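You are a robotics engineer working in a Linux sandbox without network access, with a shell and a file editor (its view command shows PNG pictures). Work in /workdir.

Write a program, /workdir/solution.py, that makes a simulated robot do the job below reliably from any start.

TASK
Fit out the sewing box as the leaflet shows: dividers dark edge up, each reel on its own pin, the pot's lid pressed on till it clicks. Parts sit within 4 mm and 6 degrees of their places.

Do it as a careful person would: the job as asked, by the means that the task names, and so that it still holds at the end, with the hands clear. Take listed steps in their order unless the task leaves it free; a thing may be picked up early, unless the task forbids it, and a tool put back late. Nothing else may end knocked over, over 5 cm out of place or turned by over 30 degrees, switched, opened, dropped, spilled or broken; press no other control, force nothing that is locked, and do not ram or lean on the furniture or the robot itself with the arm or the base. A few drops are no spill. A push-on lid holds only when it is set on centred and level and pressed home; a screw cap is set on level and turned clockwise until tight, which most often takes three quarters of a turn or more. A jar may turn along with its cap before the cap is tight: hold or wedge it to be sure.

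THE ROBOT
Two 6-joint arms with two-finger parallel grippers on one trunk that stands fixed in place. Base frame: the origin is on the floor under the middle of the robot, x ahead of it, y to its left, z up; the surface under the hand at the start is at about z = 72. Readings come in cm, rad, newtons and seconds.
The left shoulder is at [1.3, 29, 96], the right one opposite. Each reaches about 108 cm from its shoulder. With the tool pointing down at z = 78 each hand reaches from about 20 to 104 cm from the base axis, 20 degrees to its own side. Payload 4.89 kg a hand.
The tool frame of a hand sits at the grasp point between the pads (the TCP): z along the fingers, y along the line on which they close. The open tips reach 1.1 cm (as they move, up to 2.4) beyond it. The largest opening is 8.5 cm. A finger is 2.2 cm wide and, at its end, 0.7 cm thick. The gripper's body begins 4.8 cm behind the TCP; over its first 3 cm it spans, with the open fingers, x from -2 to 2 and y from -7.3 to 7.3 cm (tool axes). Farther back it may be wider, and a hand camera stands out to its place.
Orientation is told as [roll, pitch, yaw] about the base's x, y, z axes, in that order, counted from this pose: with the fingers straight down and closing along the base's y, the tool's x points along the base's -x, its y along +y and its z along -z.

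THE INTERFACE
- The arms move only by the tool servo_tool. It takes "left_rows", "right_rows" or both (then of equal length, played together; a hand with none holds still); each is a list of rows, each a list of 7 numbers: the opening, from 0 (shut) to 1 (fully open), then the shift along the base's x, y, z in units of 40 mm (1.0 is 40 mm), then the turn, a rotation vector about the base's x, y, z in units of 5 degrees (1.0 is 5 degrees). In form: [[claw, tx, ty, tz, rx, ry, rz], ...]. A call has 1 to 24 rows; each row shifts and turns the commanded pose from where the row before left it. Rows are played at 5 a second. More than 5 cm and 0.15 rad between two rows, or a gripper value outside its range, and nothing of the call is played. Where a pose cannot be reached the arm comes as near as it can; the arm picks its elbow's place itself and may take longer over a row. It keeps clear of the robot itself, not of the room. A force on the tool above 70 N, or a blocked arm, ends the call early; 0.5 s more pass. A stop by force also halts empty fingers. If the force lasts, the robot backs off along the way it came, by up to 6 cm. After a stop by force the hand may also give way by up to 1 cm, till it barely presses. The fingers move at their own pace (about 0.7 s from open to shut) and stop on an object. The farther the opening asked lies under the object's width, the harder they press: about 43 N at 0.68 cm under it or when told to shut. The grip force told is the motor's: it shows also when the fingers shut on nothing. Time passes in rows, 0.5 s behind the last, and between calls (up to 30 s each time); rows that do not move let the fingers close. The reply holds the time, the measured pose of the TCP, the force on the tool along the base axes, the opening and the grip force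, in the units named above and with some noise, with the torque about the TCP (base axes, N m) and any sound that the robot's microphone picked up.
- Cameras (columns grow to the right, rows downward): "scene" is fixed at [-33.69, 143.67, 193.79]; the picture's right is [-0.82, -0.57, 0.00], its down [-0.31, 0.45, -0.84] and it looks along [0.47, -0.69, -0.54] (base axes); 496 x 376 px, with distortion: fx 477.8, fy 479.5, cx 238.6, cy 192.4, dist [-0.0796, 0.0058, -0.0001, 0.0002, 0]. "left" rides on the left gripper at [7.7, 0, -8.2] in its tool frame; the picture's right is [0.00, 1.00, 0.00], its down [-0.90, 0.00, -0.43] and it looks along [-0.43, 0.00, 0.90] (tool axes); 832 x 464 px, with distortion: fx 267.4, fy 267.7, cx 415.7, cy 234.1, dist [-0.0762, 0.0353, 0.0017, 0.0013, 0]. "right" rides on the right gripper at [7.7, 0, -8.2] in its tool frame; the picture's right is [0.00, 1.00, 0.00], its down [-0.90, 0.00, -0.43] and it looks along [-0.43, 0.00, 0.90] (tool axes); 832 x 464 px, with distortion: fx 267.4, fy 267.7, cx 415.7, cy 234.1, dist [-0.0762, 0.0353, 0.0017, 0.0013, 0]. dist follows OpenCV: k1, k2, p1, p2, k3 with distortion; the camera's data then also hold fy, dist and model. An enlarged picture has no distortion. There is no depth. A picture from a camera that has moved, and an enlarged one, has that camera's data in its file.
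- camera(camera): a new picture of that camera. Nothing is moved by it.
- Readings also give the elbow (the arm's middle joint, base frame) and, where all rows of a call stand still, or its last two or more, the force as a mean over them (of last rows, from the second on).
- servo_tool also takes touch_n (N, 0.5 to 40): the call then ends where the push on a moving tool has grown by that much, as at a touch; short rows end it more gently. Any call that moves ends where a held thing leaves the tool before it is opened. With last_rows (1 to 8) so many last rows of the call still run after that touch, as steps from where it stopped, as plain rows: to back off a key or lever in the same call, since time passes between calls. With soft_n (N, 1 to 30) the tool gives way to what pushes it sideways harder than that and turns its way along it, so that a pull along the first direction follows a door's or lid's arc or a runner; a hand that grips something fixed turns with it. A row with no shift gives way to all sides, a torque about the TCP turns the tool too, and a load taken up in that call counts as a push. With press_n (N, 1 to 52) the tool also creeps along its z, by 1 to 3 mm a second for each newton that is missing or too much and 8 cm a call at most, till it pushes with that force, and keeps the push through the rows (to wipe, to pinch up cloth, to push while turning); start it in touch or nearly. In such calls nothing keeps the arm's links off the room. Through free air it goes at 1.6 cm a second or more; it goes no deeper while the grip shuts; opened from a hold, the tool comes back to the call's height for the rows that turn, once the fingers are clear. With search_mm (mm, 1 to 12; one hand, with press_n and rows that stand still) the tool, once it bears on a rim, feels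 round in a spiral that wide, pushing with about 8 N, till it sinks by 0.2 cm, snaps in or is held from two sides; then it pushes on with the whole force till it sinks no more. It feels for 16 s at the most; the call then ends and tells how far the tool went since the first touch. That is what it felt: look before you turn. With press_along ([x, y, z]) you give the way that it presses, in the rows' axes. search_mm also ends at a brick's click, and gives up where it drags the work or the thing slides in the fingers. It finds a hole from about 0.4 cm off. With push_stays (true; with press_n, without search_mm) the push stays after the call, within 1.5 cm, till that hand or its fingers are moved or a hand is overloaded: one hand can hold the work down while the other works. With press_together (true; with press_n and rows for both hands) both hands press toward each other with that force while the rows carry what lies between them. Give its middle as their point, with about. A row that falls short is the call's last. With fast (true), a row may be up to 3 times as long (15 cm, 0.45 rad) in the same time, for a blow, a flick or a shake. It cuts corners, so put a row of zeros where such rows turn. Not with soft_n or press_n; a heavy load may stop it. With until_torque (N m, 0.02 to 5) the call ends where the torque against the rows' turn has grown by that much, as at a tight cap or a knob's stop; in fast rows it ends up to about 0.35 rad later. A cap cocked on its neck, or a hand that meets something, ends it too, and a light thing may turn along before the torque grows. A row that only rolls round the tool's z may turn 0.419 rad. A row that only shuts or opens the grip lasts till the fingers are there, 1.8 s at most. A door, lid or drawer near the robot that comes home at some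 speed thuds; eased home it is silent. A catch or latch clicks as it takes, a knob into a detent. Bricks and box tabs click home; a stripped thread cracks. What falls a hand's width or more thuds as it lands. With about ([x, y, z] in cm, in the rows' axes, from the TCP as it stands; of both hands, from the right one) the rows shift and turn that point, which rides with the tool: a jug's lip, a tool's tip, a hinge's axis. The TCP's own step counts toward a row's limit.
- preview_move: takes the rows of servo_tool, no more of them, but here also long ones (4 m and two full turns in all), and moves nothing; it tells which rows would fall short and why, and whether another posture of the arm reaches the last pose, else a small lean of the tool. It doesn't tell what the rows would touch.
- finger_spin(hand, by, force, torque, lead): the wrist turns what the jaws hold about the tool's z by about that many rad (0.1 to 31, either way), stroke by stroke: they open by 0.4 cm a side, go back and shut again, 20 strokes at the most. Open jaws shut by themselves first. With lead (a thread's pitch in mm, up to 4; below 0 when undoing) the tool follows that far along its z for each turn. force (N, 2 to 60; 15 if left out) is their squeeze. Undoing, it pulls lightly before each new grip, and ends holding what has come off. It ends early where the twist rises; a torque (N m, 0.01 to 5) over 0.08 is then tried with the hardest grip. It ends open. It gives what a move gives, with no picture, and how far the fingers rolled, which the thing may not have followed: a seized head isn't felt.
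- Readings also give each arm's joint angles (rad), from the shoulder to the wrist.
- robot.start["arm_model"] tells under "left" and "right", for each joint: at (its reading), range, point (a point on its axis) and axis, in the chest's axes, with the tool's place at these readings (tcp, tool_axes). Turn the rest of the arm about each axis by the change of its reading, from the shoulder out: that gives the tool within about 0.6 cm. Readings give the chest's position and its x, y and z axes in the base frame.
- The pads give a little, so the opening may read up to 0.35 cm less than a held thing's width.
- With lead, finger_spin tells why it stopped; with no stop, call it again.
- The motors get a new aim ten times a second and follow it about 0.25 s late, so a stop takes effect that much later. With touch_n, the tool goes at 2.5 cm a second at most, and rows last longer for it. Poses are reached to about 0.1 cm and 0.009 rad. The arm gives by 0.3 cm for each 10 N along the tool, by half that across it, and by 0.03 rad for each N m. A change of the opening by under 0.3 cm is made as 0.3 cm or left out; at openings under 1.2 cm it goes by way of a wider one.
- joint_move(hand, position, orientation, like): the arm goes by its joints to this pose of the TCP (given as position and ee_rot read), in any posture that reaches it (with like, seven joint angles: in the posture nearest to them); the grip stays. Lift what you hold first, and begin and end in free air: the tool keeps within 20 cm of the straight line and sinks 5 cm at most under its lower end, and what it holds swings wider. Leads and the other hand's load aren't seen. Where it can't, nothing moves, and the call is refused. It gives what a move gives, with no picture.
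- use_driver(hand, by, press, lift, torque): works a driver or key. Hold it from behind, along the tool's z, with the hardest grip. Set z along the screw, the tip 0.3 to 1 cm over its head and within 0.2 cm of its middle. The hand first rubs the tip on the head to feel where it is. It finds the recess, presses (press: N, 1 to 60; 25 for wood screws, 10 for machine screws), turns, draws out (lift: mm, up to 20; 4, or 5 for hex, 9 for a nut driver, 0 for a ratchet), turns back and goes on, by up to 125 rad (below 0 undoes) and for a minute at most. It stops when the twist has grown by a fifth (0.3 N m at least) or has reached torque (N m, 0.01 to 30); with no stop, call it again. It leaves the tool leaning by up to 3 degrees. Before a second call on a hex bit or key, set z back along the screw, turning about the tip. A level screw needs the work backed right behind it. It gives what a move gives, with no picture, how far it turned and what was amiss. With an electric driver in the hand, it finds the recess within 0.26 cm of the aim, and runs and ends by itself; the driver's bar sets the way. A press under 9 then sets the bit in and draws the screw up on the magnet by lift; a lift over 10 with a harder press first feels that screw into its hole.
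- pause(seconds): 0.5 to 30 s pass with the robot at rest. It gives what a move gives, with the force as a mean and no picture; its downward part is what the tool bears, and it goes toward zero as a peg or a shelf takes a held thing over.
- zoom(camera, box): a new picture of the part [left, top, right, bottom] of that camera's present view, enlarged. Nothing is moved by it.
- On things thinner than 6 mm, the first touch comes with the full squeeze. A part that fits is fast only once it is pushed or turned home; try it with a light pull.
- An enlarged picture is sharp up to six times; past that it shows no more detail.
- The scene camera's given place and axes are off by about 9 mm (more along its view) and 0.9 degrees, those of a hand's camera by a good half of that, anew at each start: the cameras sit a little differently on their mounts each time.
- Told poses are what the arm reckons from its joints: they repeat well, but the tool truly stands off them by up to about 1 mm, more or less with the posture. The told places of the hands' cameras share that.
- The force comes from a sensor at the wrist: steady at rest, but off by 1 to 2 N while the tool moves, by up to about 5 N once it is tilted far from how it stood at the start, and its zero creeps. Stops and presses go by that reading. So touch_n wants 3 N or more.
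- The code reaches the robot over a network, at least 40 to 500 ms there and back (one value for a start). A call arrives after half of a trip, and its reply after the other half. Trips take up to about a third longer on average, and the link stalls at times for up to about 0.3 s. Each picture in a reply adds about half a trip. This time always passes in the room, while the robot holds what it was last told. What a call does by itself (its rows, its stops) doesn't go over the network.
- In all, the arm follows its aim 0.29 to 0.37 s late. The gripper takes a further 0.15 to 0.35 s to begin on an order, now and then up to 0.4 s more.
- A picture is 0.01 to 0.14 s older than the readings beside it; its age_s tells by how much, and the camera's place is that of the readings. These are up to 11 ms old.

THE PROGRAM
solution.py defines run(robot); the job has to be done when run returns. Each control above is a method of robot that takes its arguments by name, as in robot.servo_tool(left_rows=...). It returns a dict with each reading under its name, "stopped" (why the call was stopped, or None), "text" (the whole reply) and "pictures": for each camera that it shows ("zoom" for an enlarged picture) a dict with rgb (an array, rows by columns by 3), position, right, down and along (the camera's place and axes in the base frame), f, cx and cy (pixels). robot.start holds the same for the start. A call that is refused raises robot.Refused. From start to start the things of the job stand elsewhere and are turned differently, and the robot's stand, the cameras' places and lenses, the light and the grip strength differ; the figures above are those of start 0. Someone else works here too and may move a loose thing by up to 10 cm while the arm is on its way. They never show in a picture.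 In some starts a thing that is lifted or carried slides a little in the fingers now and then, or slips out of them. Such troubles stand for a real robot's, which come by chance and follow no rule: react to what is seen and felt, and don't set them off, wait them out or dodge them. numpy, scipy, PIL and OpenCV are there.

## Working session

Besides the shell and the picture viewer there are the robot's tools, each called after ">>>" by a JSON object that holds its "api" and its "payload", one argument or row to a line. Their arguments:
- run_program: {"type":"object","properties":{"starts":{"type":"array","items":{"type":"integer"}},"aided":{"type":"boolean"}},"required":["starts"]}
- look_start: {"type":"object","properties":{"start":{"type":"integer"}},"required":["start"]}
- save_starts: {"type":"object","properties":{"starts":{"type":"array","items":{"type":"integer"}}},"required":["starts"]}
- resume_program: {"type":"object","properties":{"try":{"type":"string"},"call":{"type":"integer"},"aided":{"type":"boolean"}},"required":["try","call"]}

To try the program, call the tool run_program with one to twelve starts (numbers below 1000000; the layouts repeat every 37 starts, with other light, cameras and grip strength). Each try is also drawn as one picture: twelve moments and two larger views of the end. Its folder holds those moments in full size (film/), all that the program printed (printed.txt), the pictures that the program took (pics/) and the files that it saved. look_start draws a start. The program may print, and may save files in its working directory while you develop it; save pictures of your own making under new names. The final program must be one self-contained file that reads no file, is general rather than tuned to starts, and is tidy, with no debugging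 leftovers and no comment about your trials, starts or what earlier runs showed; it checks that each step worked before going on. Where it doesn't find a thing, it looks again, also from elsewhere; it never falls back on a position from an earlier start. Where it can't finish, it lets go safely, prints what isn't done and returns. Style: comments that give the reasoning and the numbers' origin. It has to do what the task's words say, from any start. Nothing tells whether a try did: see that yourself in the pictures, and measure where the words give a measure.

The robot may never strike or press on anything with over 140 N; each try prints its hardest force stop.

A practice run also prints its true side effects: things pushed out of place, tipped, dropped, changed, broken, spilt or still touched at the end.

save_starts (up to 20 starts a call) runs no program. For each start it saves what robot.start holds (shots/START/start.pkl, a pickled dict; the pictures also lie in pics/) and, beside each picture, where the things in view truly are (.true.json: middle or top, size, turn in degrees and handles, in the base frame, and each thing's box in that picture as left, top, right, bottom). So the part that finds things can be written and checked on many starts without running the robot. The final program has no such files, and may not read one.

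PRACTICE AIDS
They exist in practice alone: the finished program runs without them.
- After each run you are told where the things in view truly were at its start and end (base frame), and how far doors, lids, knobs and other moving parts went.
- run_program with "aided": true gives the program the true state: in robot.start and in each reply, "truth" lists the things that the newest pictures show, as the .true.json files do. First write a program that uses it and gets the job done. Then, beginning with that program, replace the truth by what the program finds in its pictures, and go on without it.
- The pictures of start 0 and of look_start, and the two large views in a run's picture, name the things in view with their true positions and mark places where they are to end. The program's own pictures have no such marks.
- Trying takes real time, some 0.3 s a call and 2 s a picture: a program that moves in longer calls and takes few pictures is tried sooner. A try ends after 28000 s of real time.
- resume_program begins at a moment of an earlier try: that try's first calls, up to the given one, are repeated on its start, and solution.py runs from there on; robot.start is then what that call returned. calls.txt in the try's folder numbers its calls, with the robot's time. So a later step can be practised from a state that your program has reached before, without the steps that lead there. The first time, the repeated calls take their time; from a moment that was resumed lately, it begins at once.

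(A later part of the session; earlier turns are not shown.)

```bash
cd /workdir && cat src/a_geo.py src/b_shapes.py src/c_models.py
```

```text
import copy
import itertools
from contextlib import suppress
from dataclasses import dataclass, field, replace
from functools import cache, cached_property

import cv2
import numpy as np
from scipy.optimize import least_squares
from scipy.spatial import ConvexHull
from scipy.spatial.transform import Rotation

UP = np.array([0.0, 0.0, 1.0])
rad = np.radians


def pose(shift=(0, 0, 0), turn=(0, 0, 0)):
    """A 4x4 pose from a shift and a rotation vector."""
    T = np.eye(4)
    T[:3, :3] = cv2.Rodrigues(np.asarray(turn, float))[0]
    T[:3, 3] = shift
    return T


def inverse(T):
    return np.linalg.inv(T)


def apply(T, points):
    return np.asarray(points, float) @ T[:3, :3].T + T[:3, 3]


def shifted(T, shift):
    return pose(shift) @ T


def turned(T, about, turn):
    return pose(about, turn) @ pose(-about) @ T


def at_height(T, z):
    return shifted(T, UP * (z - T[2, 3]))


def turn_between(A, B):
    """The rotation vector, in base axes, that turns pose A into pose B."""
    return Rotation.from_matrix(B[:3, :3] @ A[:3, :3].T).as_rotvec()


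def yaw_of(T):
    return np.arctan2(T[1, 0], T[0, 0])


def wrap(angle, period=2 * np.pi):
    return (angle + period / 2) % period - period / 2


def norm(v):
    return np.linalg.norm(v, axis=-1)


def unit(v):
    return v / norm(v)[..., None]


def tilt_of(T):
    return np.arccos(np.clip(T[2, 2], -1, 1))


def tool_pose(point, heading, lean=0.0):
    """Fingers down, the camera facing `heading`, the tips swung that way by `lean`."""
    return pose(point, UP * heading) @ pose(turn=(0, np.pi - lean, 0))


def heading_of(T):
    return np.arctan2(-T[0, 1], T[1, 1])


# --------------------------------------------------------------------------- shapes

class Solid:
    """A convex piece of a thing: its bounding planes and samples along its edges.

    A row of `edges` is: point (3), tangent (3), the normals of the two faces that meet
    there (3 + 3; zero on the flank of a round piece), the rounding radius, a weight and
    whether the edge shows as a crease too, and not only in outline.
    """

    def __init__(self, planes, edges, corners, clear=False, bevel=0.0):
        self.planes = np.array(planes, float)
        self.edges = np.array(edges, float).reshape(-1, 15)
        self.corners = np.array(corners, float)
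        self.clear = clear
        self.graze = 0.03 + 0.3 * bevel  # a sight line may cut this deep into the sharp-edged hull

    def depth(self, points):
        """How far points lie inside; negative outside."""
        return (self.planes[:, 3] - points @ self.planes[:, :3].T).min(axis=-1)

    def hides(self, eye, points):
        """Whether the sight line to each point passes through."""
        room = self.planes[:, 3] - self.graze - self.planes[:, :3] @ eye
        rate = (points - eye) @ self.planes[:, :3].T + 1e-12
        t = room / rate
        return np.where(rate < 0, t, 0).max(axis=1, initial=0) < np.where(rate > 0, t, 1).min(axis=1, initial=1)


def along(low, high, step=0.35):
    """Evenly spread samples that keep off the two ends."""
    n = max(2, int(round(abs(high - low) / step)))
    return low + (np.arange(n) + 0.5) / n * (high - low)


def block(xs, ys, zs, weight=1.0, bevel=0.0, creases=False, step=0.35, foot=1.0):
    """A cuboid. `foot` weighs its lower edges, which shadows blur."""
    limits = np.sort([xs, ys, zs], axis=1).astype(float)
    axes = np.eye(3)
    faces = [(k, sign * axes[k], limits[k, end]) for k in range(3) for end, sign in enumerate((-1, 1))]
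    edges = []
    for (i, n1, a), (j, n2, b) in itertools.combinations(faces, 2):
        w = weight * (foot if n2[2] < 0 else 1)
        if i != j and w:
            k = 3 - i - j
            corner = a * axes[i] + b * axes[j] - bevel * (n1 + n2)
            edges += [[*(corner + s * axes[k]), *np.cross(n1, n2), *n1, *n2, bevel, w, creases]
                      for s in along(*limits[k], step)]
    return Solid([[*n, n[k] * a] for k, n, a in faces], edges, list(itertools.product(*limits)), bevel=bevel)


def round_piece(radii, zs, at=(0, 0), weight=1.0, rims=(1, 1), creases=False, clear=False):
    """A cylinder, or with two radii a cone's stump, along z. `rims` weighs its two circles."""
    radii = np.broadcast_to(radii, 2).astype(float)
    ends = np.array([[*at, z] for z in zs], float)
    slope = (radii[0] - radii[1]) / (zs[1] - zs[0])
    spokes = [np.array([np.cos(a), np.sin(a), 0]) for a in along(0, 2 * np.pi, min(0.6, 0.3 / radii.max()))]
    sides = [(s + slope * UP) / np.hypot(1, slope) for s in spokes]
    inscribed = np.cos(np.pi / len(spokes))
    planes = [[*n, n @ (ends[0] + radii[0] * inscribed * s)] for s, n in zip(spokes, sides)]
    planes += [[0, 0, -1, -zs[0]], [0, 0, 1, zs[1]]]
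    edges = [[*(end + r * s), *np.cross(UP, s), *n, *cap, 0, w, creases]
             for end, r, cap, w in zip(ends, radii, (-UP, UP), rims) if w for s, n in zip(spokes, sides)]
    edges += [[*at, z, *(way * UP), *np.zeros(6), np.interp(z, zs, radii), weight, 0]
              for z in along(*zs) for way in (-1, 1) if weight]
    return Solid(planes, edges, [end + r * s for end, r in zip(ends, radii) for s in spokes], clear)


def lump(points):
    """The hull of some points: it hides and obstructs, but has no sharp edges."""
    return Solid(ConvexHull(points).equations * [1, 1, 1, -1], [], points)


def marking(points, tangents, facing, weight):
    """Edges drawn on a face; they fill no space."""
    edges = [[*p, *t, *facing, *facing, 0, weight, True] for p, t in zip(points, tangents)]
    return Solid([[0, 0, 0, -1e3]], edges, points, clear=True)


def circle(radius, z, step=0.3):
    angles = along(0, 2 * np.pi, min(0.6, step / radius))
    return np.c_[radius * np.cos(angles), radius * np.sin(angles), np.full(len(angles), z)]


def line(start, end, count):
    return np.linspace(start, end, count)


def loop(points, weight=1.0, facing=UP):
    tangents = np.roll(points, -1, axis=0) - np.roll(points, 1, axis=0)
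    return marking(points, tangents / norm(tangents)[:, None], facing, weight)


class Shape:
    """A rigid thing made of solids, with its origin in the middle of its foot."""

    def __init__(self, *solids):
        self.solids, self.load = solids, []
        self.corners = np.vstack([s.corners for s in solids])
        self.middle = (self.corners.min(axis=0) + self.corners.max(axis=0)) / 2
        self.radius = norm(self.corners - self.middle).max()
        self.edges = np.vstack([s.edges for s in solids])
        # Where a face runs on flush into the next solid, no edge is seen.
        n1, n2 = self.edges[:, 6:9], self.edges[:, 9:12]
        sharp = self.edges[:, :3] + self.edges[:, 12:13] * (n1 + n2)
        self.flush = [(self.depth(sharp + 0.1 * b - 0.03 * a) > 0) & (self.depth(sharp + 0.1 * b + 0.03 * a) < 0)
                      for a, b in ((n1, n2), (n2, n1))]

    def holding(self, load):
        """The same shape with things riding in it, which hide some of its edges."""
        loaded = copy.copy(self)
        loaded.load = load
        return loaded

    @cached_property
    def filling(self):
        """Points spread through the inside."""
        ranges = [along(low, high, 0.7) for low, high in zip(self.corners.min(axis=0), self.corners.max(axis=0))]
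        points = np.array(list(itertools.product(*ranges)))
        return points[self.depth(points) > 0.1]

    def depth(self, points):
        return np.max([s.depth(points) for s in self.solids], axis=0)

    def hides(self, T, eye, points):
        back = inverse(T)
        eye, points = apply(back, eye), apply(back, points)
        rays = (points - eye) / norm(points - eye)[:, None]
        near = np.flatnonzero(norm(np.cross(rays, self.middle - eye)) < self.radius)
        hidden = np.zeros(len(points), bool)
        for solid in self.solids:
            if len(near) and not solid.clear:
                hidden[near] |= solid.hides(eye, points[near])
        for shape, X in self.load:
            hidden |= shape.hides(X, eye, points)
        return hidden

    def outline(self, T, eye):
        """Points, tangents, weights and numbers of the edge samples that face the eye."""
        e = self.edges
        ray = apply(inverse(T), eye) - e[:, :3]
        n1, n2, radius = e[:, 6:9], e[:, 9:12], e[:, 12]
        front1, front2 = (ray * n1).sum(axis=1) > 0, (ray * n2).sum(axis=1) > 0
        flank = ~n1.any(axis=1)
        seen = flank | (front1 != front2) | (front1 & (e[:, 14] > 0))
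        seen &= ~(front1 & self.flush[0] | front2 & self.flush[1])
        # On a rounded edge the outline lies where the sight line grazes it.
        side = np.cross(ray, e[:, 3:6])
        distance = norm(side)[:, None] + 1e-9
        seen &= distance[:, 0] - radius > 0.1 * norm(ray)  # an edge seen end-on has no direction
        sine = np.minimum(radius[:, None] / distance, 1)
        toward = np.cross(e[:, 3:6], side)
        side *= np.where((side * (n1 + n2)).sum(axis=1) < 0, -1, 1)[:, None]
        points = e[:, :3] + sine * (np.sqrt(1 - sine ** 2) * side + sine * toward)
        return apply(T, points[seen]), e[seen, 3:6] @ T[:3, :3].T, e[seen, 13], np.flatnonzero(seen)


def overlap(shape, T, others):
    """The greatest share of a shape that would lie inside another thing."""
    points = apply(T, shape.filling)
    return max(((other.depth(apply(inverse(X), points)) > 0).mean() for other, X in others), default=0)


# --------------------------------------------------------------------------- the kit
# Sizes are in cm, as measured on the parts. The box's axes: x to the right, y to the back.

TABLE = 72.0  # nominal; each hand measures it anew on the box
TRAY_FLOOR = 0.5
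FLOOR, RIM, PIN_TOP, PEG_TOP = 1.0, 3.8, 4.4, 5.4
PITCH_X, PITCH_Y = 7.0, 5.4  # from one compartment to the next
TELLING = 3.0  # the weight of a divider's ends, which tell a long one from a short one


@dataclass(eq=False)
class Kind:
    """What a sort of thing looks like and how it is held."""
    shape: Shape
    paint: list  # (colour, points on the surface, the share of them that should show it)
    period: float = 0.0  # the turn about z after which it is the same again; 0 if it is round
    width: float = 0.0  # between the pads
    clear: float = 0.0  # the fingertips stay this far over its foot, to clear what stands round its place
    grip_x: float = 0.0  # where along its length it is held
    entry: float = RIM  # the height over the table at which its foot first meets its place
    aside: float = 0.0  # it is measured this far along x from its place, where the view is better
    seated: float = 0.6  # stopped less than this far over its seat, it is past all that could catch it
    reversible: bool = False  # it is the same upside down
    toppled: "Kind" = None  # what it looks like when it lies, and the light falls on its side
    inverted: "Kind" = None  # the same, upside down

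    def look_at(self, T):
        return (self.inverted if T[2, 2] < -0.85 else self.toppled if T[2, 2] < 0.75 else None) or self

    def flipped(self, T):
        return turned(T, apply(T, self.shape.middle), np.pi * T[:3, 0])

    @property
    def height(self):
        return self.shape.corners[:, 2].max()


def box_kind():
    solids = [block((-11.2, 11.2), (-8.8, 8.8), (0, FLOOR), weight=0)]
    for s in (-1, 1):
        # Walls, a rail for the pot, and the lining that is cut by the dividers' grooves.
        solids += [block((-11.3, 11.3), (s * 8.2, s * 8.9), (0, RIM), 0.4, 0.1, step=0.5, foot=0),
                   block((s * 10.6, s * 11.3), (-8.2, 8.2), (0, RIM), 0.4, 0.1, step=0.5, foot=0),
                   block((s * 2.28, s * 3.08), (-7.38, -3.4), (FLOOR, 1.85), 0.5, 0.1, step=0.5, foot=0)]
        solids += [block(xs, (s * 7.8, s * 8.2), (FLOOR, RIM), 0.6, creases=True, step=0.5)
                   for xs in ((-10.6, -3.79), (-3.21, 3.21), (3.79, 10.6))]
        solids += [block((s * 10.2, s * 10.6), ys, (FLOOR, RIM), 0.6, creases=True, step=0.5)
                   for ys in ((-7.8, -2.99), (-2.41, 2.41), (2.99, 7.8))]
    posts = [(x, y, 0.32, PIN_TOP) for x in (-1, 0, 1) for y in (0, 1)] + [(1, -1, 0.6, PEG_TOP)]
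    for x, y, radius, top in posts:
        at = (x * PITCH_X, y * PITCH_Y)
        solids += [round_piece(radius, (FLOOR, top - 0.25), at, rims=(0, 1)),
                   round_piece((radius, radius - 0.1), (top - 0.25, top), at, weight=0, rims=(0, 1))]
    corners = np.array([(-10.7, -8.3, RIM), (10.7, -8.3, RIM), (10.7, 8.3, RIM), (-10.7, 8.3, RIM)])
    rim = np.vstack([line(a, b, 8) for a, b in zip(corners, np.roll(corners, 1, axis=0))])
    felt = np.array([(x * PITCH_X + dx, y * PITCH_Y + dy, FLOOR) for x, y, _, _ in posts for dx in (-1.9, 1.9) for dy in (-1, 1)])
    return Kind(Shape(*solids), [("dark wood", rim, 0.6), ("felt", felt, 0.4)], 2 * np.pi)


def divider_kind(half, notch, notches_up):
    def spans(cut):
        """The stretches of wood in its upper and in its lower half."""
        cut_up, whole = [(-half, -notch - cut), (cut - notch, notch - cut), (notch + cut, half)], [(-half, half)]
        return (cut_up, whole) if notches_up else (whole, cut_up)

    ys, top, pale = (-0.25, 0.25), RIM - FLOOR, 2.45
    upper, lower = spans(0.29)
    solids = [block(xs, ys, zs, 0.5, creases=True) for row, zs in ((upper, (top / 2, top)), (lower, (0, top / 2))) for xs in row]
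    for y, facing in zip(ys, ((0, -1, 0), (0, 1, 0))):
        border = [(x, y, pale) for xs in upper for x in along(*xs)]
        solids += [marking(border, [(1, 0, 0)] * len(border), facing, 1)]
        solids += [marking(line((x, y, 0.3), (x, y, 2.2), 6), [UP] * 6, facing, TELLING) for x in (-half, half)]
    faces = [np.vstack([line((s * 0.5, y, z), (s * (half - 0.5), y, z), 8) for y in ys for z in (0.5, 2)]) for s in (-1, 1)]
    toppled = Kind(Shape(*solids), [("pale wood", points, 0.75) for points in faces], np.pi)
    inverted = replace(toppled, paint=[("pale wood", line((-half, 0, 0), (half, 0, 0), 20), 0.6)])

    upper, lower = spans(0.44 if notches_up else 0.29)  # a notch flares at its mouth
    solids = [block(xs, ys, (top / 2, top), creases=True, foot=0) for xs in upper]
    solids += [block(xs, ys, (0, top / 2), 0.3) for xs in lower]
    # Only the few cross edges fix it lengthwise, so they are sampled densely.
    solids += [marking(line((x, -0.15, top), (x, 0.15, top), 4), [(0, 1, 0)] * 4, UP, TELLING if abs(x) == half else 1)
               for x in np.ravel(upper)]
    paint = [("dark wood", line((s * 0.5, 0, top), (s * (half - 0.3), 0, top), 10), 0.4) for s in (-1, 1)]
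    # Held this far off its middle, one end lies right under the camera; it shows best against the pale table.
    return Kind(Shape(*solids), paint, np.pi, width=0.5, clear=1.1, grip_x=min(0, 9.0 - half), aside=-1.7, seated=0.25,
                toppled=toppled, inverted=inverted)


def reel_kind(colour):
    shape = Shape(round_piece(1.46, (4.05, 4.4), weight=0, rims=(0.5, 1), creases=True),
                  round_piece(1.42, (0.35, 4.05), weight=0.6, rims=(0, 0)),
                  round_piece(1.46, (0, 0.35), weight=0, rims=(0.6, 0.5), creases=True),
                  *(loop(circle(r, z), 1, facing) for r in (0.38, 1.3) for z, facing in ((4.42, UP), (-0.02, -UP))))
    labels, thread = np.vstack([circle(0.85, z, 0.7) for z in (-0.02, 4.42)]), np.vstack([circle(1.45, z, 0.8) for z in (1.2, 3.2)])
    toppled = Kind(shape, [("lit orange thread" if colour == "orange" else colour + " thread", thread, 0.6)])
    return Kind(shape, [(colour, labels, 0.9), (colour + " thread", thread, 0.5)], width=2.9, clear=2.4, entry=PIN_TOP, reversible=True, toppled=toppled)


def cushion_kind():
    def oval(scale, z, step):
        spokes = circle(1, 0, step)
        return np.sign(spokes) * abs(spokes) ** 0.65 * [2.1 * scale, 2.9 * scale, 0] + z * UP

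    dome = np.vstack([oval(scale, z, 0.4) for scale, z in ((1, 4.0), (0.93, 4.7), (0.7, 5.3), (0.3, 5.6))])
    shape = Shape(block((-2.3, 2.3), (-3.1, 3.1), (0, 4), bevel=0.15, foot=0.6), lump(dome), loop(oval(1, 4.02, 0.15), 0.5))
    toppled = Kind(Shape(block((-2.3, 2.3), (-3.1, 3.1), (0, 4), bevel=0.15, creases=True), lump(dome)), [("pink", oval(0.93, 4.7, 0.3), 0.5)], np.pi)
    return Kind(shape, [("pink", oval(0.6, 5.45, 0.5), 0.8)], np.pi, width=6.2, clear=2.95, toppled=toppled)


def thimble_kind():
    shape = Shape(round_piece((0.91, 0.84), (0, 1.72)), round_piece((0.84, 0.66), (1.72, 2.2), weight=0, rims=(0, 1), creases=True))
    toppled = Kind(shape, [("dull brass", np.vstack([circle(0.88, z) for z in (0.4, 1.0, 1.6)]), 0.4)])
    crown = np.vstack([circle(0.4, 2.2), circle(0.78, 1.95), circle(0.88, 1.0)])
    return Kind(shape, [("brass", crown, 0.4)], width=1.8, clear=0.5, entry=PEG_TOP, toppled=toppled)


BOX = box_kind()
LONG = divider_kind(10.55, PITCH_X / 2, notches_up=True)
SHORT = divider_kind(8.15, PITCH_Y / 2, notches_up=False)
DIVIDERS = (LONG, SHORT)
CUSHION = cushion_kind()
BUTTONS = np.vstack([circle(r, 1.8, 0.5) for r in (0.7, 1.3)])
POT = Kind(Shape(round_piece(2.16, (0, 4.03), rims=(0.7, 1), clear=True), loop(circle(1.81, 4.2), 0.7)),
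           [("blue button", BUTTONS, 0.04), ("red", BUTTONS, 0.08)], width=4.3, clear=2.95)
THIMBLE = thimble_kind()
LID = Kind(Shape(round_piece((2.41, 2.45), (0, 0.95), weight=0, rims=(0.3, 0)),
                 round_piece((2.45, 2.38), (0.95, 1.1), weight=0, rims=(0, 1), creases=True)),
           [("red", np.vstack([circle(0.3, 1.1), circle(1.9, 1.1, 1)]), 0.9)], width=4.85, clear=0.2, entry=FLOOR + 4.2, aside=2.5, seated=0.25)


def tip_reach(opening):
    """How far the fingertips stand beyond the TCP: the fingers swing on an arc as they open."""
    return np.interp(opening, [0, 1.7, 2.9, 4.25, 5.1, 6.45, 8.52], [2.42, 2.44, 2.38, 2.23, 2.08, 1.8, 1.09])


@cache
def gripper_shape(opening, margin=0.0):
    """Pads, their holders, the linkage and the body, in the tool frame."""
    y, tip, m = opening / 2, tip_reach(opening), margin
    solids = [block((-3.2, 3.2), (-7.3, 7.3), (-7, -5.5), weight=0)]
    for s in (-1, 1):
        solids += [block((-1.1 - m, 1.1 + m), (s * (y - m / 3), s * (y + 0.7 + m)), (tip - 3.8, tip + m), weight=0),
                   block((-0.8 - m, 0.8 + m), (s * y, s * (y + 1.4 + m)), (tip - 3.8, tip - 0.2 + m), weight=0),
                   block((-1.4 - m, 1.4 + m), (s * (y - m / 3), s * (y + 2.1 + m)), (-6, tip - 3.3 + m), weight=0)]
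        solids += [block((-2 - m, 2 + m), (s * min(y, 1.2 + k), s * (min(y + out, 7.3) + m)), (-6, tip - back + m), weight=0)
                   for k, out, back in ((4, 3.8, 4.0), (3, 5.0, 5.0), (1.5, 7.3, 6.0))]
    return Shape(*solids)
```

```bash
cd /workdir && cat src/d_view.py src/e_find.py
```

```text
# --------------------------------------------------------------------------- pictures

def told_camera(picture):
    T = np.eye(4)
    T[:3] = np.array([picture[k] for k in ("right", "down", "along", "position")]).T
    return T


class View:
    """One enlarged (so undistorted) picture, with the camera's corrected pose."""

    def __init__(self, picture, correction, gains, tool, opening):
        self.image = cv2.GaussianBlur((picture["rgb"] * gains).astype(np.float32), (0, 0), 0.9)
        self.size = np.array(self.image.shape[1::-1])
        self.focal, self.centre = picture["f"], np.array([picture["cx"], picture["cy"]])
        self.told = told_camera(picture)
        self.camera = self.told @ correction
        self.tool = tool
        self.gripper = gripper_shape(opening, margin=0.15)
        # Most of a picture is plain surface, so its median contrast is that of the grain.
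        rows = self.image[::8]
        self.grain = np.median(norm(rows[:, 2:] - rows[:, :-2]) / (rows[:, 1:-1].mean(axis=2) + 60))

    @property
    def eye(self):
        return self.camera[:3, 3]

    def local(self, points):
        return (points - self.eye) @ self.camera[:3, :3]

    def project(self, points):
        q = self.local(points)
        return self.focal * q[..., :2] / np.maximum(q[..., 2:], 0.1) + self.centre

    def frames(self, points):
        pixels = self.project(points)
        return ((pixels > 4) & (pixels < self.size - 5)).all(axis=1)

    def shows(self, points, things=()):
        """Whether points are in the picture and hidden neither by the gripper nor by `things`."""
        seen = self.frames(points)
        for shape, T in [(self.gripper, self.tool), *things]:
            seen[seen] = ~shape.hides(T, self.eye, points[seen])
        return seen

    def sample(self, pixels, image=None):
        image = self.image if image is None else image
        return cv2.remap(image, pixels.astype(np.float32), None, cv2.INTER_LINEAR, borderMode=cv2.BORDER_REPLICATE)

    def colours(self, points, things):
        """The colours of those points that are in sight."""
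        return self.sample(self.project(points)[None])[0][self.shows(points, things)]

    def edges_of(self, shape, T, others):
        """The edge samples in sight: points, directions in the picture, weights."""
        points, tangents, weights, index = shape.outline(T, self.eye)
        seen = self.shows(points, [(shape, T), *others])
        points = points[seen]
        ways = self.project(points + 0.01 * tangents[seen]) - self.project(points)
        return points, ways / norm(ways)[:, None], weights[seen], index[seen]

    def match(self, shape, T, others, reach):
        """Finds the picture's edge within `reach` cm of each sample.

        Returns the samples, the normals of the planes through the eye and the edges found,
        the samples' distances from these planes (cm; infinite without an edge) and weights.
        """
        points, ways, weights, index = self.edges_of(shape, T, others)
        if not len(points):
            return points, points, weights, weights, index
        pixels, across = self.project(points), ways[:, ::-1] * [1, -1]
        span = np.maximum(reach * self.focal / self.local(points)[:, 2], 2.0)
        n = int(min(span.max(), 60)) + 3
        lines = pixels[:, None] + np.arange(-n, n + 1)[:, None] * across[:, None]
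        colours = sum(self.sample(lines + k * ways[:, None]) for k in (-2, 0, 2)) / 3
        slope = norm(colours[:, 2:] - colours[:, :-2])
        left, mid, right = slope[:, :-2], slope[:, 1:-1], slope[:, 2:]
        contrast = mid / (colours[:, 2:-2].mean(axis=2) + 60)
        offsets = np.arange(2 - n, n - 1) / span[:, None]
        peaks = (mid >= left) & (mid > right) & (abs(offsets) <= 1) & (contrast > 0.02 + 1.7 * self.grain)
        merit = peaks * np.sqrt(np.minimum(contrast, 0.5)) * np.exp(-1.5 * offsets ** 2)
        best = np.arange(len(points)), merit.argmax(axis=1)
        fraction = (left[best] - right[best]) / np.minimum(2 * (left[best] + right[best]) - 4 * mid[best], -1e-6)
        found = pixels + (best[1] + 2 - n + np.clip(fraction, -1, 1))[:, None] * across
        normals = np.c_[across, ((self.centre - found) * across).sum(axis=1) / self.focal] @ self.camera[:3, :3].T
        normals /= norm(normals)[:, None]
        misses = np.where(merit[best] > 0, ((points - self.eye) * normals).sum(axis=1), np.inf)
        return points, normals, misses, weights, index


def fit(views, shape, start, slack, others=(), reaches=(0.15, 0.1, 0.07, 0.07)):
    """Moves a shape till its edges lie on those in the pictures (robust Gauss-Newton).

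    `slack` is how far it may plausibly be from `start`: shifts and turns in its own axes.
    Returns the pose and the share of the expected edges that were found in place.
    """
    slack, pivot = np.asarray(slack, float), pose(shape.middle)
    state, T, share = np.zeros(6), start, 0.0
    for reach in reaches:
        rows = []
        for view in views:
            points, normals, misses, weights, _ = view.match(shape, T, others, reach)
            normals = normals @ T[:3, :3]
            # An edge is located to half a pixel, and the shapes are true to 0.15 mm.
            noise = np.hypot(0.015, 0.5 * view.local(points)[:, 2] / view.focal)
            rows.append(np.c_[normals, np.cross(apply(inverse(T @ pivot), points), normals), misses, weights, noise])
        rows = np.vstack(rows)
        J, misses, weights, noise = rows[:, :6], np.minimum(rows[:, 6], 1e3), rows[:, 7], rows[:, 8]
        if (misses < 1e3).sum() < 8:
            return T, 0.0
        step = np.zeros(6)
        for scale in (reach, reach / 2, reach / 4, reach / 4):
            w = weights / (4 * noise ** 2) / (1 + ((misses + J @ step) / np.maximum(scale, 1.5 * noise)) ** 2) ** 2
            step = -np.linalg.solve(J.T @ (J * w[:, None]) + np.diag(slack ** -2), J.T @ (w * misses) + state / slack ** 2)
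        state += step
        T = start @ pivot @ pose(state[:3], state[3:]) @ inverse(pivot)
        found = abs(misses + J @ step) < 2 * noise
        share = weights[found].sum() / weights.sum()
        if (weights == TELLING).any():
            share *= (1 + found[weights == TELLING].mean()) / 2
    return T, share


def slopes_of(image, blur):
    """Colour gradients along columns and rows, relative to the brightness so that shade does not matter."""
    soft = cv2.GaussianBlur(image, (0, 0), blur)
    scale = np.float32(np.hypot(blur, 1.2)) / (soft.mean(axis=2, keepdims=True) + 60)
    return [np.gradient(soft, axis=k) * scale for k in (1, 0)]


def edge_merit(slopes, ways):
    """0 to 1: how clearly an edge runs along `ways`. Saturates, so that a few strong edges do not win."""
    across = norm(slopes[0] * ways[..., 1:] - slopes[1] * ways[..., :1])
    lengthwise = norm(slopes[0] * ways[..., :1] + slopes[1] * ways[..., 1:])
    return across / (across + lengthwise + 0.06)


def slide_each(views, shape, starts, shifts, others=(), blur=0.06):
    """Shifts each start pose to where most edge lies under its outline; returns them, the best first."""
    scores, totals = np.zeros((len(starts), len(shifts))), np.full((len(starts), 1), 5.0)
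    for view in views:
        distance = max(view.local(apply(starts[0], shape.middle))[2], 8)
        slopes = slopes_of(view.image, max(0.8, blur * view.focal / distance))
        for k, T in enumerate(starts):
            points, ways, weights, _ = view.edges_of(shape, T, others)
            if len(points):
                some = slice(None, None, 1 + int(len(points) * blur / 18) * 2)
                pixels = view.project(points[some] + shifts[:, None])
                scores[k] += edge_merit([view.sample(pixels, s) for s in slopes], np.float32(ways[some])) @ weights[some]
                totals[k] += weights[some].sum()
    # Among equals the least shift wins.
    scores = scores / totals - 0.005 * norm(shifts)
    return [shifted(starts[k], shifts[scores[k].argmax()]) for k in np.argsort(-scores.max(axis=1), kind="stable")]


def slide(views, shape, starts, shifts, others=()):
    return slide_each(views, shape, starts, shifts, others)[0]


def grid(reach, step, axes=np.eye(3)[:2]):
    """Shifts along the given axes, up to `reach` either way."""
    ranges = [np.arange(-int(r / step), int(r / step) + 1) * step for r in np.broadcast_to(reach, len(axes))]
    return np.stack(np.meshgrid(*ranges), axis=-1).reshape(-1, len(axes)) @ np.asarray(axes)


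# --------------------------------------------------------------------------- finding things

# Hue range in degrees and least saturation, after the colour cast has been taken out.
# Colours that are close to the table's also have a greatest saturation and a least brightness.
COLOURS = {
    "red": (-5, 12, 0.4), "red thread": (-8, 12, 0.45),
    "orange": (20, 39, 0.5), "orange thread": (14, 28, 0.6),
    "yellow": (43, 62, 0.35), "yellow thread": (35, 55, 0.55),
    "green": (85, 150, 0.2), "green thread": (70, 150, 0.3),
    "blue": (190, 235, 0.2), "blue thread": (190, 235, 0.15),
    "purple": (255, 325, 0.15), "purple thread": (255, 350, 0.15),
    "pink": (-28, -4, 0.25), "brass": (38, 56, 0.48), "dark wood": (0, 25, 0.12), "felt": (65, 150, 0.12),
    "blue button": (170, 260, 0.08), "dull brass": (28, 52, 0.63),
    "lit orange thread": (20, 33, 0.68, 1, 140), "pale wood": (32, 46, 0.22, 0.42, 140),
}
TABLE_TINT = np.array([1.0, 0.79, 0.52])  # the oak top, which serves as the grey card
# A part in plain sight scores 0.7 to 1; clutter seldom reaches 0.5.
SEEN, SURE = 0.55, 0.8


def colour_match(image, colour):
    """0 to 1 for each pixel; the borders of a class are soft, 5 degrees and 0.1 wide."""
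    def within(low, high, least, most=1, darkest=25):
        hues = np.clip(1 - (abs(wrap(hue - (low + high) / 2, 360)) - (high - low) / 2) / 5, 0, 1)
        return hues * np.clip(1 + np.minimum(saturation - least, most - saturation) / 0.1, 0, 1) * (value > darkest)

    hue, saturation, value = cv2.split(cv2.cvtColor(image, cv2.COLOR_RGB2HSV))
    return within(*COLOURS[colour])


def paint_match(views, kind, T, others):
    """0 to 1: whether the thing's colours are where they should be."""
    scores = []
    for colour, points, share in kind.paint:
        found = np.vstack([view.colours(apply(T, points), [(kind.shape, T), *others]) for view in views])
        if len(found) > 2:
            scores.append(min(1, colour_match(found[None], colour).mean() / share))
    return (np.mean(scores) + min(scores)) / 2 if scores else 0.0


def scan(view, kind, rest, reach):
    """Yields the likeliest poses within `reach` of the pose `rest`, at any turn about the vertical.

    The picture is redrawn as seen from above, at the height of the thing's top. There the top's
    outline and colours are the same everywhere, so all places can be scored at once.
    """
    shape, middle = kind.shape, apply(rest, kind.shape.middle)
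    above = middle + 100 * UP
    points, tangents, weights, _ = shape.outline(rest, above)
    seen = ~shape.hides(rest, above, points)
    middle[2] = np.percentile(points[seen, 2], 70)
    seen = np.flatnonzero(seen & (abs(points[:, 2] - middle[2]) < 0.7))
    seen = seen[::1 + len(seen) // 160 * 2]
    paint = [(colour, apply(rest, p), share) for colour, p, share in kind.paint]
    paint = [(colour, p[~shape.hides(rest, above, p)], share) for colour, p, share in paint]
    paint = [entry for entry in paint if len(entry[1]) > 2]

    cell = max(0.1, shape.radius / 60, reach / 150)
    inner, border = int(reach / cell), int(1.5 * shape.radius / cell) + 2
    side = 2 * inner + 1
    steps = np.arange(-inner - border, inner + border + 1) * cell
    ground = np.stack([*np.meshgrid(middle[0] + steps, middle[1] + steps), np.zeros((len(steps),) * 2)], axis=-1)
    soft = cv2.GaussianBlur(view.image, (0, 0), 0.4 * cell * view.focal / norm(middle - view.eye))

    def from_above(height):
        pixels = view.project(ground + height * UP)
        return view.sample(np.clip(pixels, 0, view.size), soft), ((pixels > 2) & (pixels < view.size - 3)).all(axis=2)

    plan, inside = from_above(middle[2])
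    slopes = slopes_of(plan, 0.6)
    edges = [cv2.dilate(edge_merit(slopes, np.float32([np.cos(a), np.sin(a)])) * inside, np.ones((3, 3)))
             for a in np.arange(12) * np.pi / 12]
    colours = {}
    for colour, spots, _ in paint:
        plan, inside = from_above(spots[:, 2].mean())
        colours[colour] = np.float32(colour_match(plan, colour) * inside)

    def gather(maps, spots, weights, turn):
        total = np.zeros((side, side), np.float32)
        offsets = np.rint(apply(turn, spots - middle)[:, :2] / cell).astype(int) + border
        for values, (x, y), weight in zip(maps, offsets, weights / weights.sum()):
            cv2.scaleAdd(values[y:y + side, x:x + side], weight, total, total)
        return total

    period = kind.period if rest[2, 2] > 0.9 else 2 * np.pi
    best, best_turn = np.zeros((side, side), np.float32), np.zeros((side, side))
    for angle in np.arange(0, period + 1e-6, 2 * cell / shape.radius):
        turn = pose(turn=UP * angle)
        bins = np.rint((np.arctan2(tangents[seen, 1], tangents[seen, 0]) + angle) * 12 / np.pi).astype(int) % 12
        score = gather([edges[k] for k in bins], points[seen], weights[seen], turn)
        for colour, spots, share in paint:
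            score *= 0.3 + 0.7 * np.minimum(gather(itertools.repeat(colours[colour]), spots, np.ones(len(spots)), turn) / share, 1)
        best_turn[score > best] = angle
        best = np.maximum(best, score)
    for _ in range(60):
        y, x = np.unravel_index(best.argmax(), best.shape)
        if best[y, x] < 0.1:
            return
        cv2.circle(best, (int(x), int(y)), int(max(1.2, shape.radius / 5) / cell), 0, -1)
        yield shifted(turned(rest, middle, UP * best_turn[y, x]), ((x - inner) * cell, (y - inner) * cell, 0))


def track(views, kind, T, others, reach=0.6, depth=0.0):
    """Measures a thing that rests within `reach` of pose T, and within `depth` of it along the sight line.

    Returns how well it was recognised (0 to 1) and its pose.
    """
    shape = kind.shape
    middle = apply(T, shape.middle)
    ray = (views[0].eye - middle) / norm(views[0].eye - middle)
    turns = (0, -1, 1, -2, 2) if kind.period or abs(T[2, 2]) < 0.9 else (0,)
    starts = [turned(T, middle, UP * k * 0.15 / shape.radius) for k in turns]
    T = slide(views, shape, starts, grid((reach, reach, depth / 2), 0.12, [(1, 0, 0), (0, 1, 0), 2 * ray]), others)
    vertical = abs(T[2, :3])
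    T, share = fit(views, shape, T, np.r_[0.3 - vertical * (0 if depth else 0.25), 0.002 + 0.05 * vertical], others)
    return share * paint_match(views, kind, T, others), T


def locate(views, kind, rest, reach, heights, others, count):
    """All sightings of a kind standing near the pose `rest` at one of the heights, as (quality, pose).

    A candidate from one picture has to suit the other pictures too. That tells its height,
    and rules out the parts that are only printed on the leaflet.
    """
    found = []
    for view in views:
        fresh = (T for T in scan(view, kind, rest, reach)
                 if not overlap(kind.shape, T, [*others, *((kind.shape, X) for quality, X in found if quality > SURE)]))
        for T in itertools.islice(fresh, count):
            ray = apply(T, UP * kind.height) - view.eye
            found += [track(views, kind, shifted(T, ray * (z - T[2, 3]) / ray[2]), others, 0.4) for z in heights]
    return found


def locate_box(view, kind, rest, reach, others, depth):
    """Sightings of the box. From above it is the same both ways round but for its pins, so both are tried."""
    return [track([view], kind, T @ pose(turn=UP * turn), others, 0.5, depth)
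            for T in itertools.islice(scan(view, kind, rest, reach), 2) for turn in (0, np.pi)]


def best_of(sightings):
    return max(sightings, key=lambda sighting: sighting[0], default=(0.0, None))


def colour_spots(views, colour, point, reach, others):
    """Yields the places round `point` at which the pictures agree on a small patch of this colour."""
    places = point + grid((reach, reach, 3), 0.5, np.eye(3))
    score = np.ones(len(places))
    for view in views:
        match, cm = np.float32(colour_match(view.image, colour)), view.focal / view.local(point)[2]
        for shape, T in others:
            if shape.radius < 5 and view.frames(apply(T, shape.corners)).any():
                cv2.fillConvexPoly(match, cv2.convexHull(np.int32(view.project(apply(T, shape.corners)))), 0)
        patch = cv2.GaussianBlur(match, (0, 0), 0.7 * cm) - 0.9 * cv2.GaussianBlur(match, (0, 0), 3 * cm)
        x, y = np.clip(view.project(places), 0, view.size - 1).astype(int).T
        score *= 0.03 + np.maximum(patch[y, x], 0) * view.frames(places)
    for _ in range(12):
        spot = places[score.argmax()]
        score[norm(places - spot) < 2.5] = 0
        for view in views:  # places on the same sight line owe their score to the same patch
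            score[norm(np.cross(places - spot, unit(spot - view.eye))) < 3] *= 0.3
        if all(shape.depth(apply(inverse(T), spot)) < 0 for shape, T in others):
            yield spot


def tumbled_guesses(views, kind, point, reach, others):
    """A small part is tried in all attitudes where its colour is. Yields a shape, its poses and shifts for them."""
    look = kind.toppled or kind
    colour, points, _ = look.paint[0]
    step = rad(26 if kind.period else 16)
    attitudes = [pose(turn=UP * yaw) @ pose(turn=(tilt, 0, 0)) @ pose(turn=UP * spin) @ pose(-points.mean(axis=0))
                 for tilt in np.linspace(0, np.pi, 2 * round(np.pi / 2 / step) + 1)
                 for yaw in np.arange(0, 2 * np.pi, step / (np.sin(tilt) + 1e-6))
                 for spin in np.arange(0, kind.period + 1e-6, step)]
    off_centre = (1.3, 1.3, 0.7) if kind is POT else look.shape.radius / 4
    for spot in itertools.islice(colour_spots(views, colour, point, reach, others), 3 if reach > 5 else 1):
        yield look.shape, [shifted(T, spot) for T in attitudes], grid(off_centre, 0.3, np.diag([1, 1, 2]))


def divider_guesses(views, kind, point, reach, others):
    """A divider is sought flat and on edge in the view from above. That leaves its height and its slope open."""
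    for tilt, height in ((90, -1.5), (90, 0.5), (90, -3), (0, -1), (0, 1), (180, -1.5)):
        rest = pose(point + UP * height, (rad(tilt), 0, 0)) @ pose(-kind.shape.middle)
        look = kind.look_at(rest)
        free = (T for T in scan(views[0], look, rest, reach) if overlap(look.shape, T, others) < 0.15)
        for T in itertools.islice(free, 2 if tilt else 4):
            middle, x = apply(T, look.shape.middle), T[:3, 0]
            ray = unit(middle - views[0].eye)
            starts = [turned(turned(T, middle, x * roll), middle, np.cross(x, ray) * slope)
                      for roll in (-0.4, 0, 0.4) for slope in np.linspace(-0.3, 0.3, 13)]
            yield look.shape, starts, grid((0.8, 0.3, 1), 0.25, [x, np.cross(x, ray), 2.5 * ray])


def bottom_down(views, T):
    """The clear pot's outline is the same both ways. The buttons stay at its bottom, so that end is motley and tends downward."""
    def likelihood(X):
        points = apply(X, BUTTONS * (0.7, 0.7, 0.3))
        return (1 + 0.4 * X[2, 2]) * sum(view.sample(view.project(points)[None])[0].std(axis=0).sum() for view in views)

    return max(T, POT.flipped(T), key=likelihood)


def track_fallen(views, kind, T, others):
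    """Measures a thing near pose T that may be tilted any way. Returns the quality and the pose."""
    look, slack = kind.look_at(T), [1, 1, 1, 0.5, 0.5, 0.5 if kind.period else 0.001]
    T, share = fit(views, look.shape, T, slack, others, (0.5, 0.4, 0.3, 0.2, 0.15, 0.1, 0.07))
    if kind is POT:
        T = bottom_down(views, T)
    possible = overlap(look.shape, T, others) < 0.03 and apply(T, look.shape.corners)[:, 2].min() > TABLE - 0.7
    return share * paint_match(views, look, T, others) * possible, T


def locate_fallen(views, kind, point, reach, others):
    """Sightings of a part that lies anyhow within `reach` of `point`."""
    found = []
    for shape, starts, shifts in (divider_guesses if kind in DIVIDERS else tumbled_guesses)(views, kind, point, reach, others):
        found += [track_fallen(views, kind, T, others) for T in slide_each(views, shape, starts, shifts, blur=0.15)[:6]]
        if best_of(found)[0] > SURE:
            break
    return found


def fit_held(view, kind, T, squared):
    """Measures a part in the fingers. It can slide along the pads, and swing about the line on which they close."""
    shape, y = kind.shape, view.tool[:3, 1]
    x = np.cross(y, UP)
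    # A divider is seen edge-on, which tells nothing of its height.
    drop = 0 if squared or kind in DIVIDERS else 1.2
    slack = [0.06, 0.1, 0.005 + drop / 3, 0.003, 0.001 if squared else 0.003, 0.01]
    shifts = grid((0.11, 0.16, drop), 0.05, [x, y, UP])
    best, share = fit([view], shape, slide([view], shape, [T], shifts[shifts[:, 2] < 0.6]), slack)
    T = shifted(T, y * (y @ (best - T)[:3, 3]))
    pads = apply(view.tool, UP * (tip_reach(kind.width) - 0.8))
    # Its weight pulls it straight down; any other move has to suit the picture clearly better.
    for swings, gain in (([0], 0.06), (range(-10, 11), 0.2))[:1 if squared else 2]:
        starts = [turned(T, pads, y * k * 0.13 / shape.radius) for k in swings]
        moved = fit([view], shape, slide([view], shape, starts, grid((1.2, drop), 0.07, [x, UP])), slack)
        if moved[1] > share + gain:
            best, share = moved
    return best, share
```

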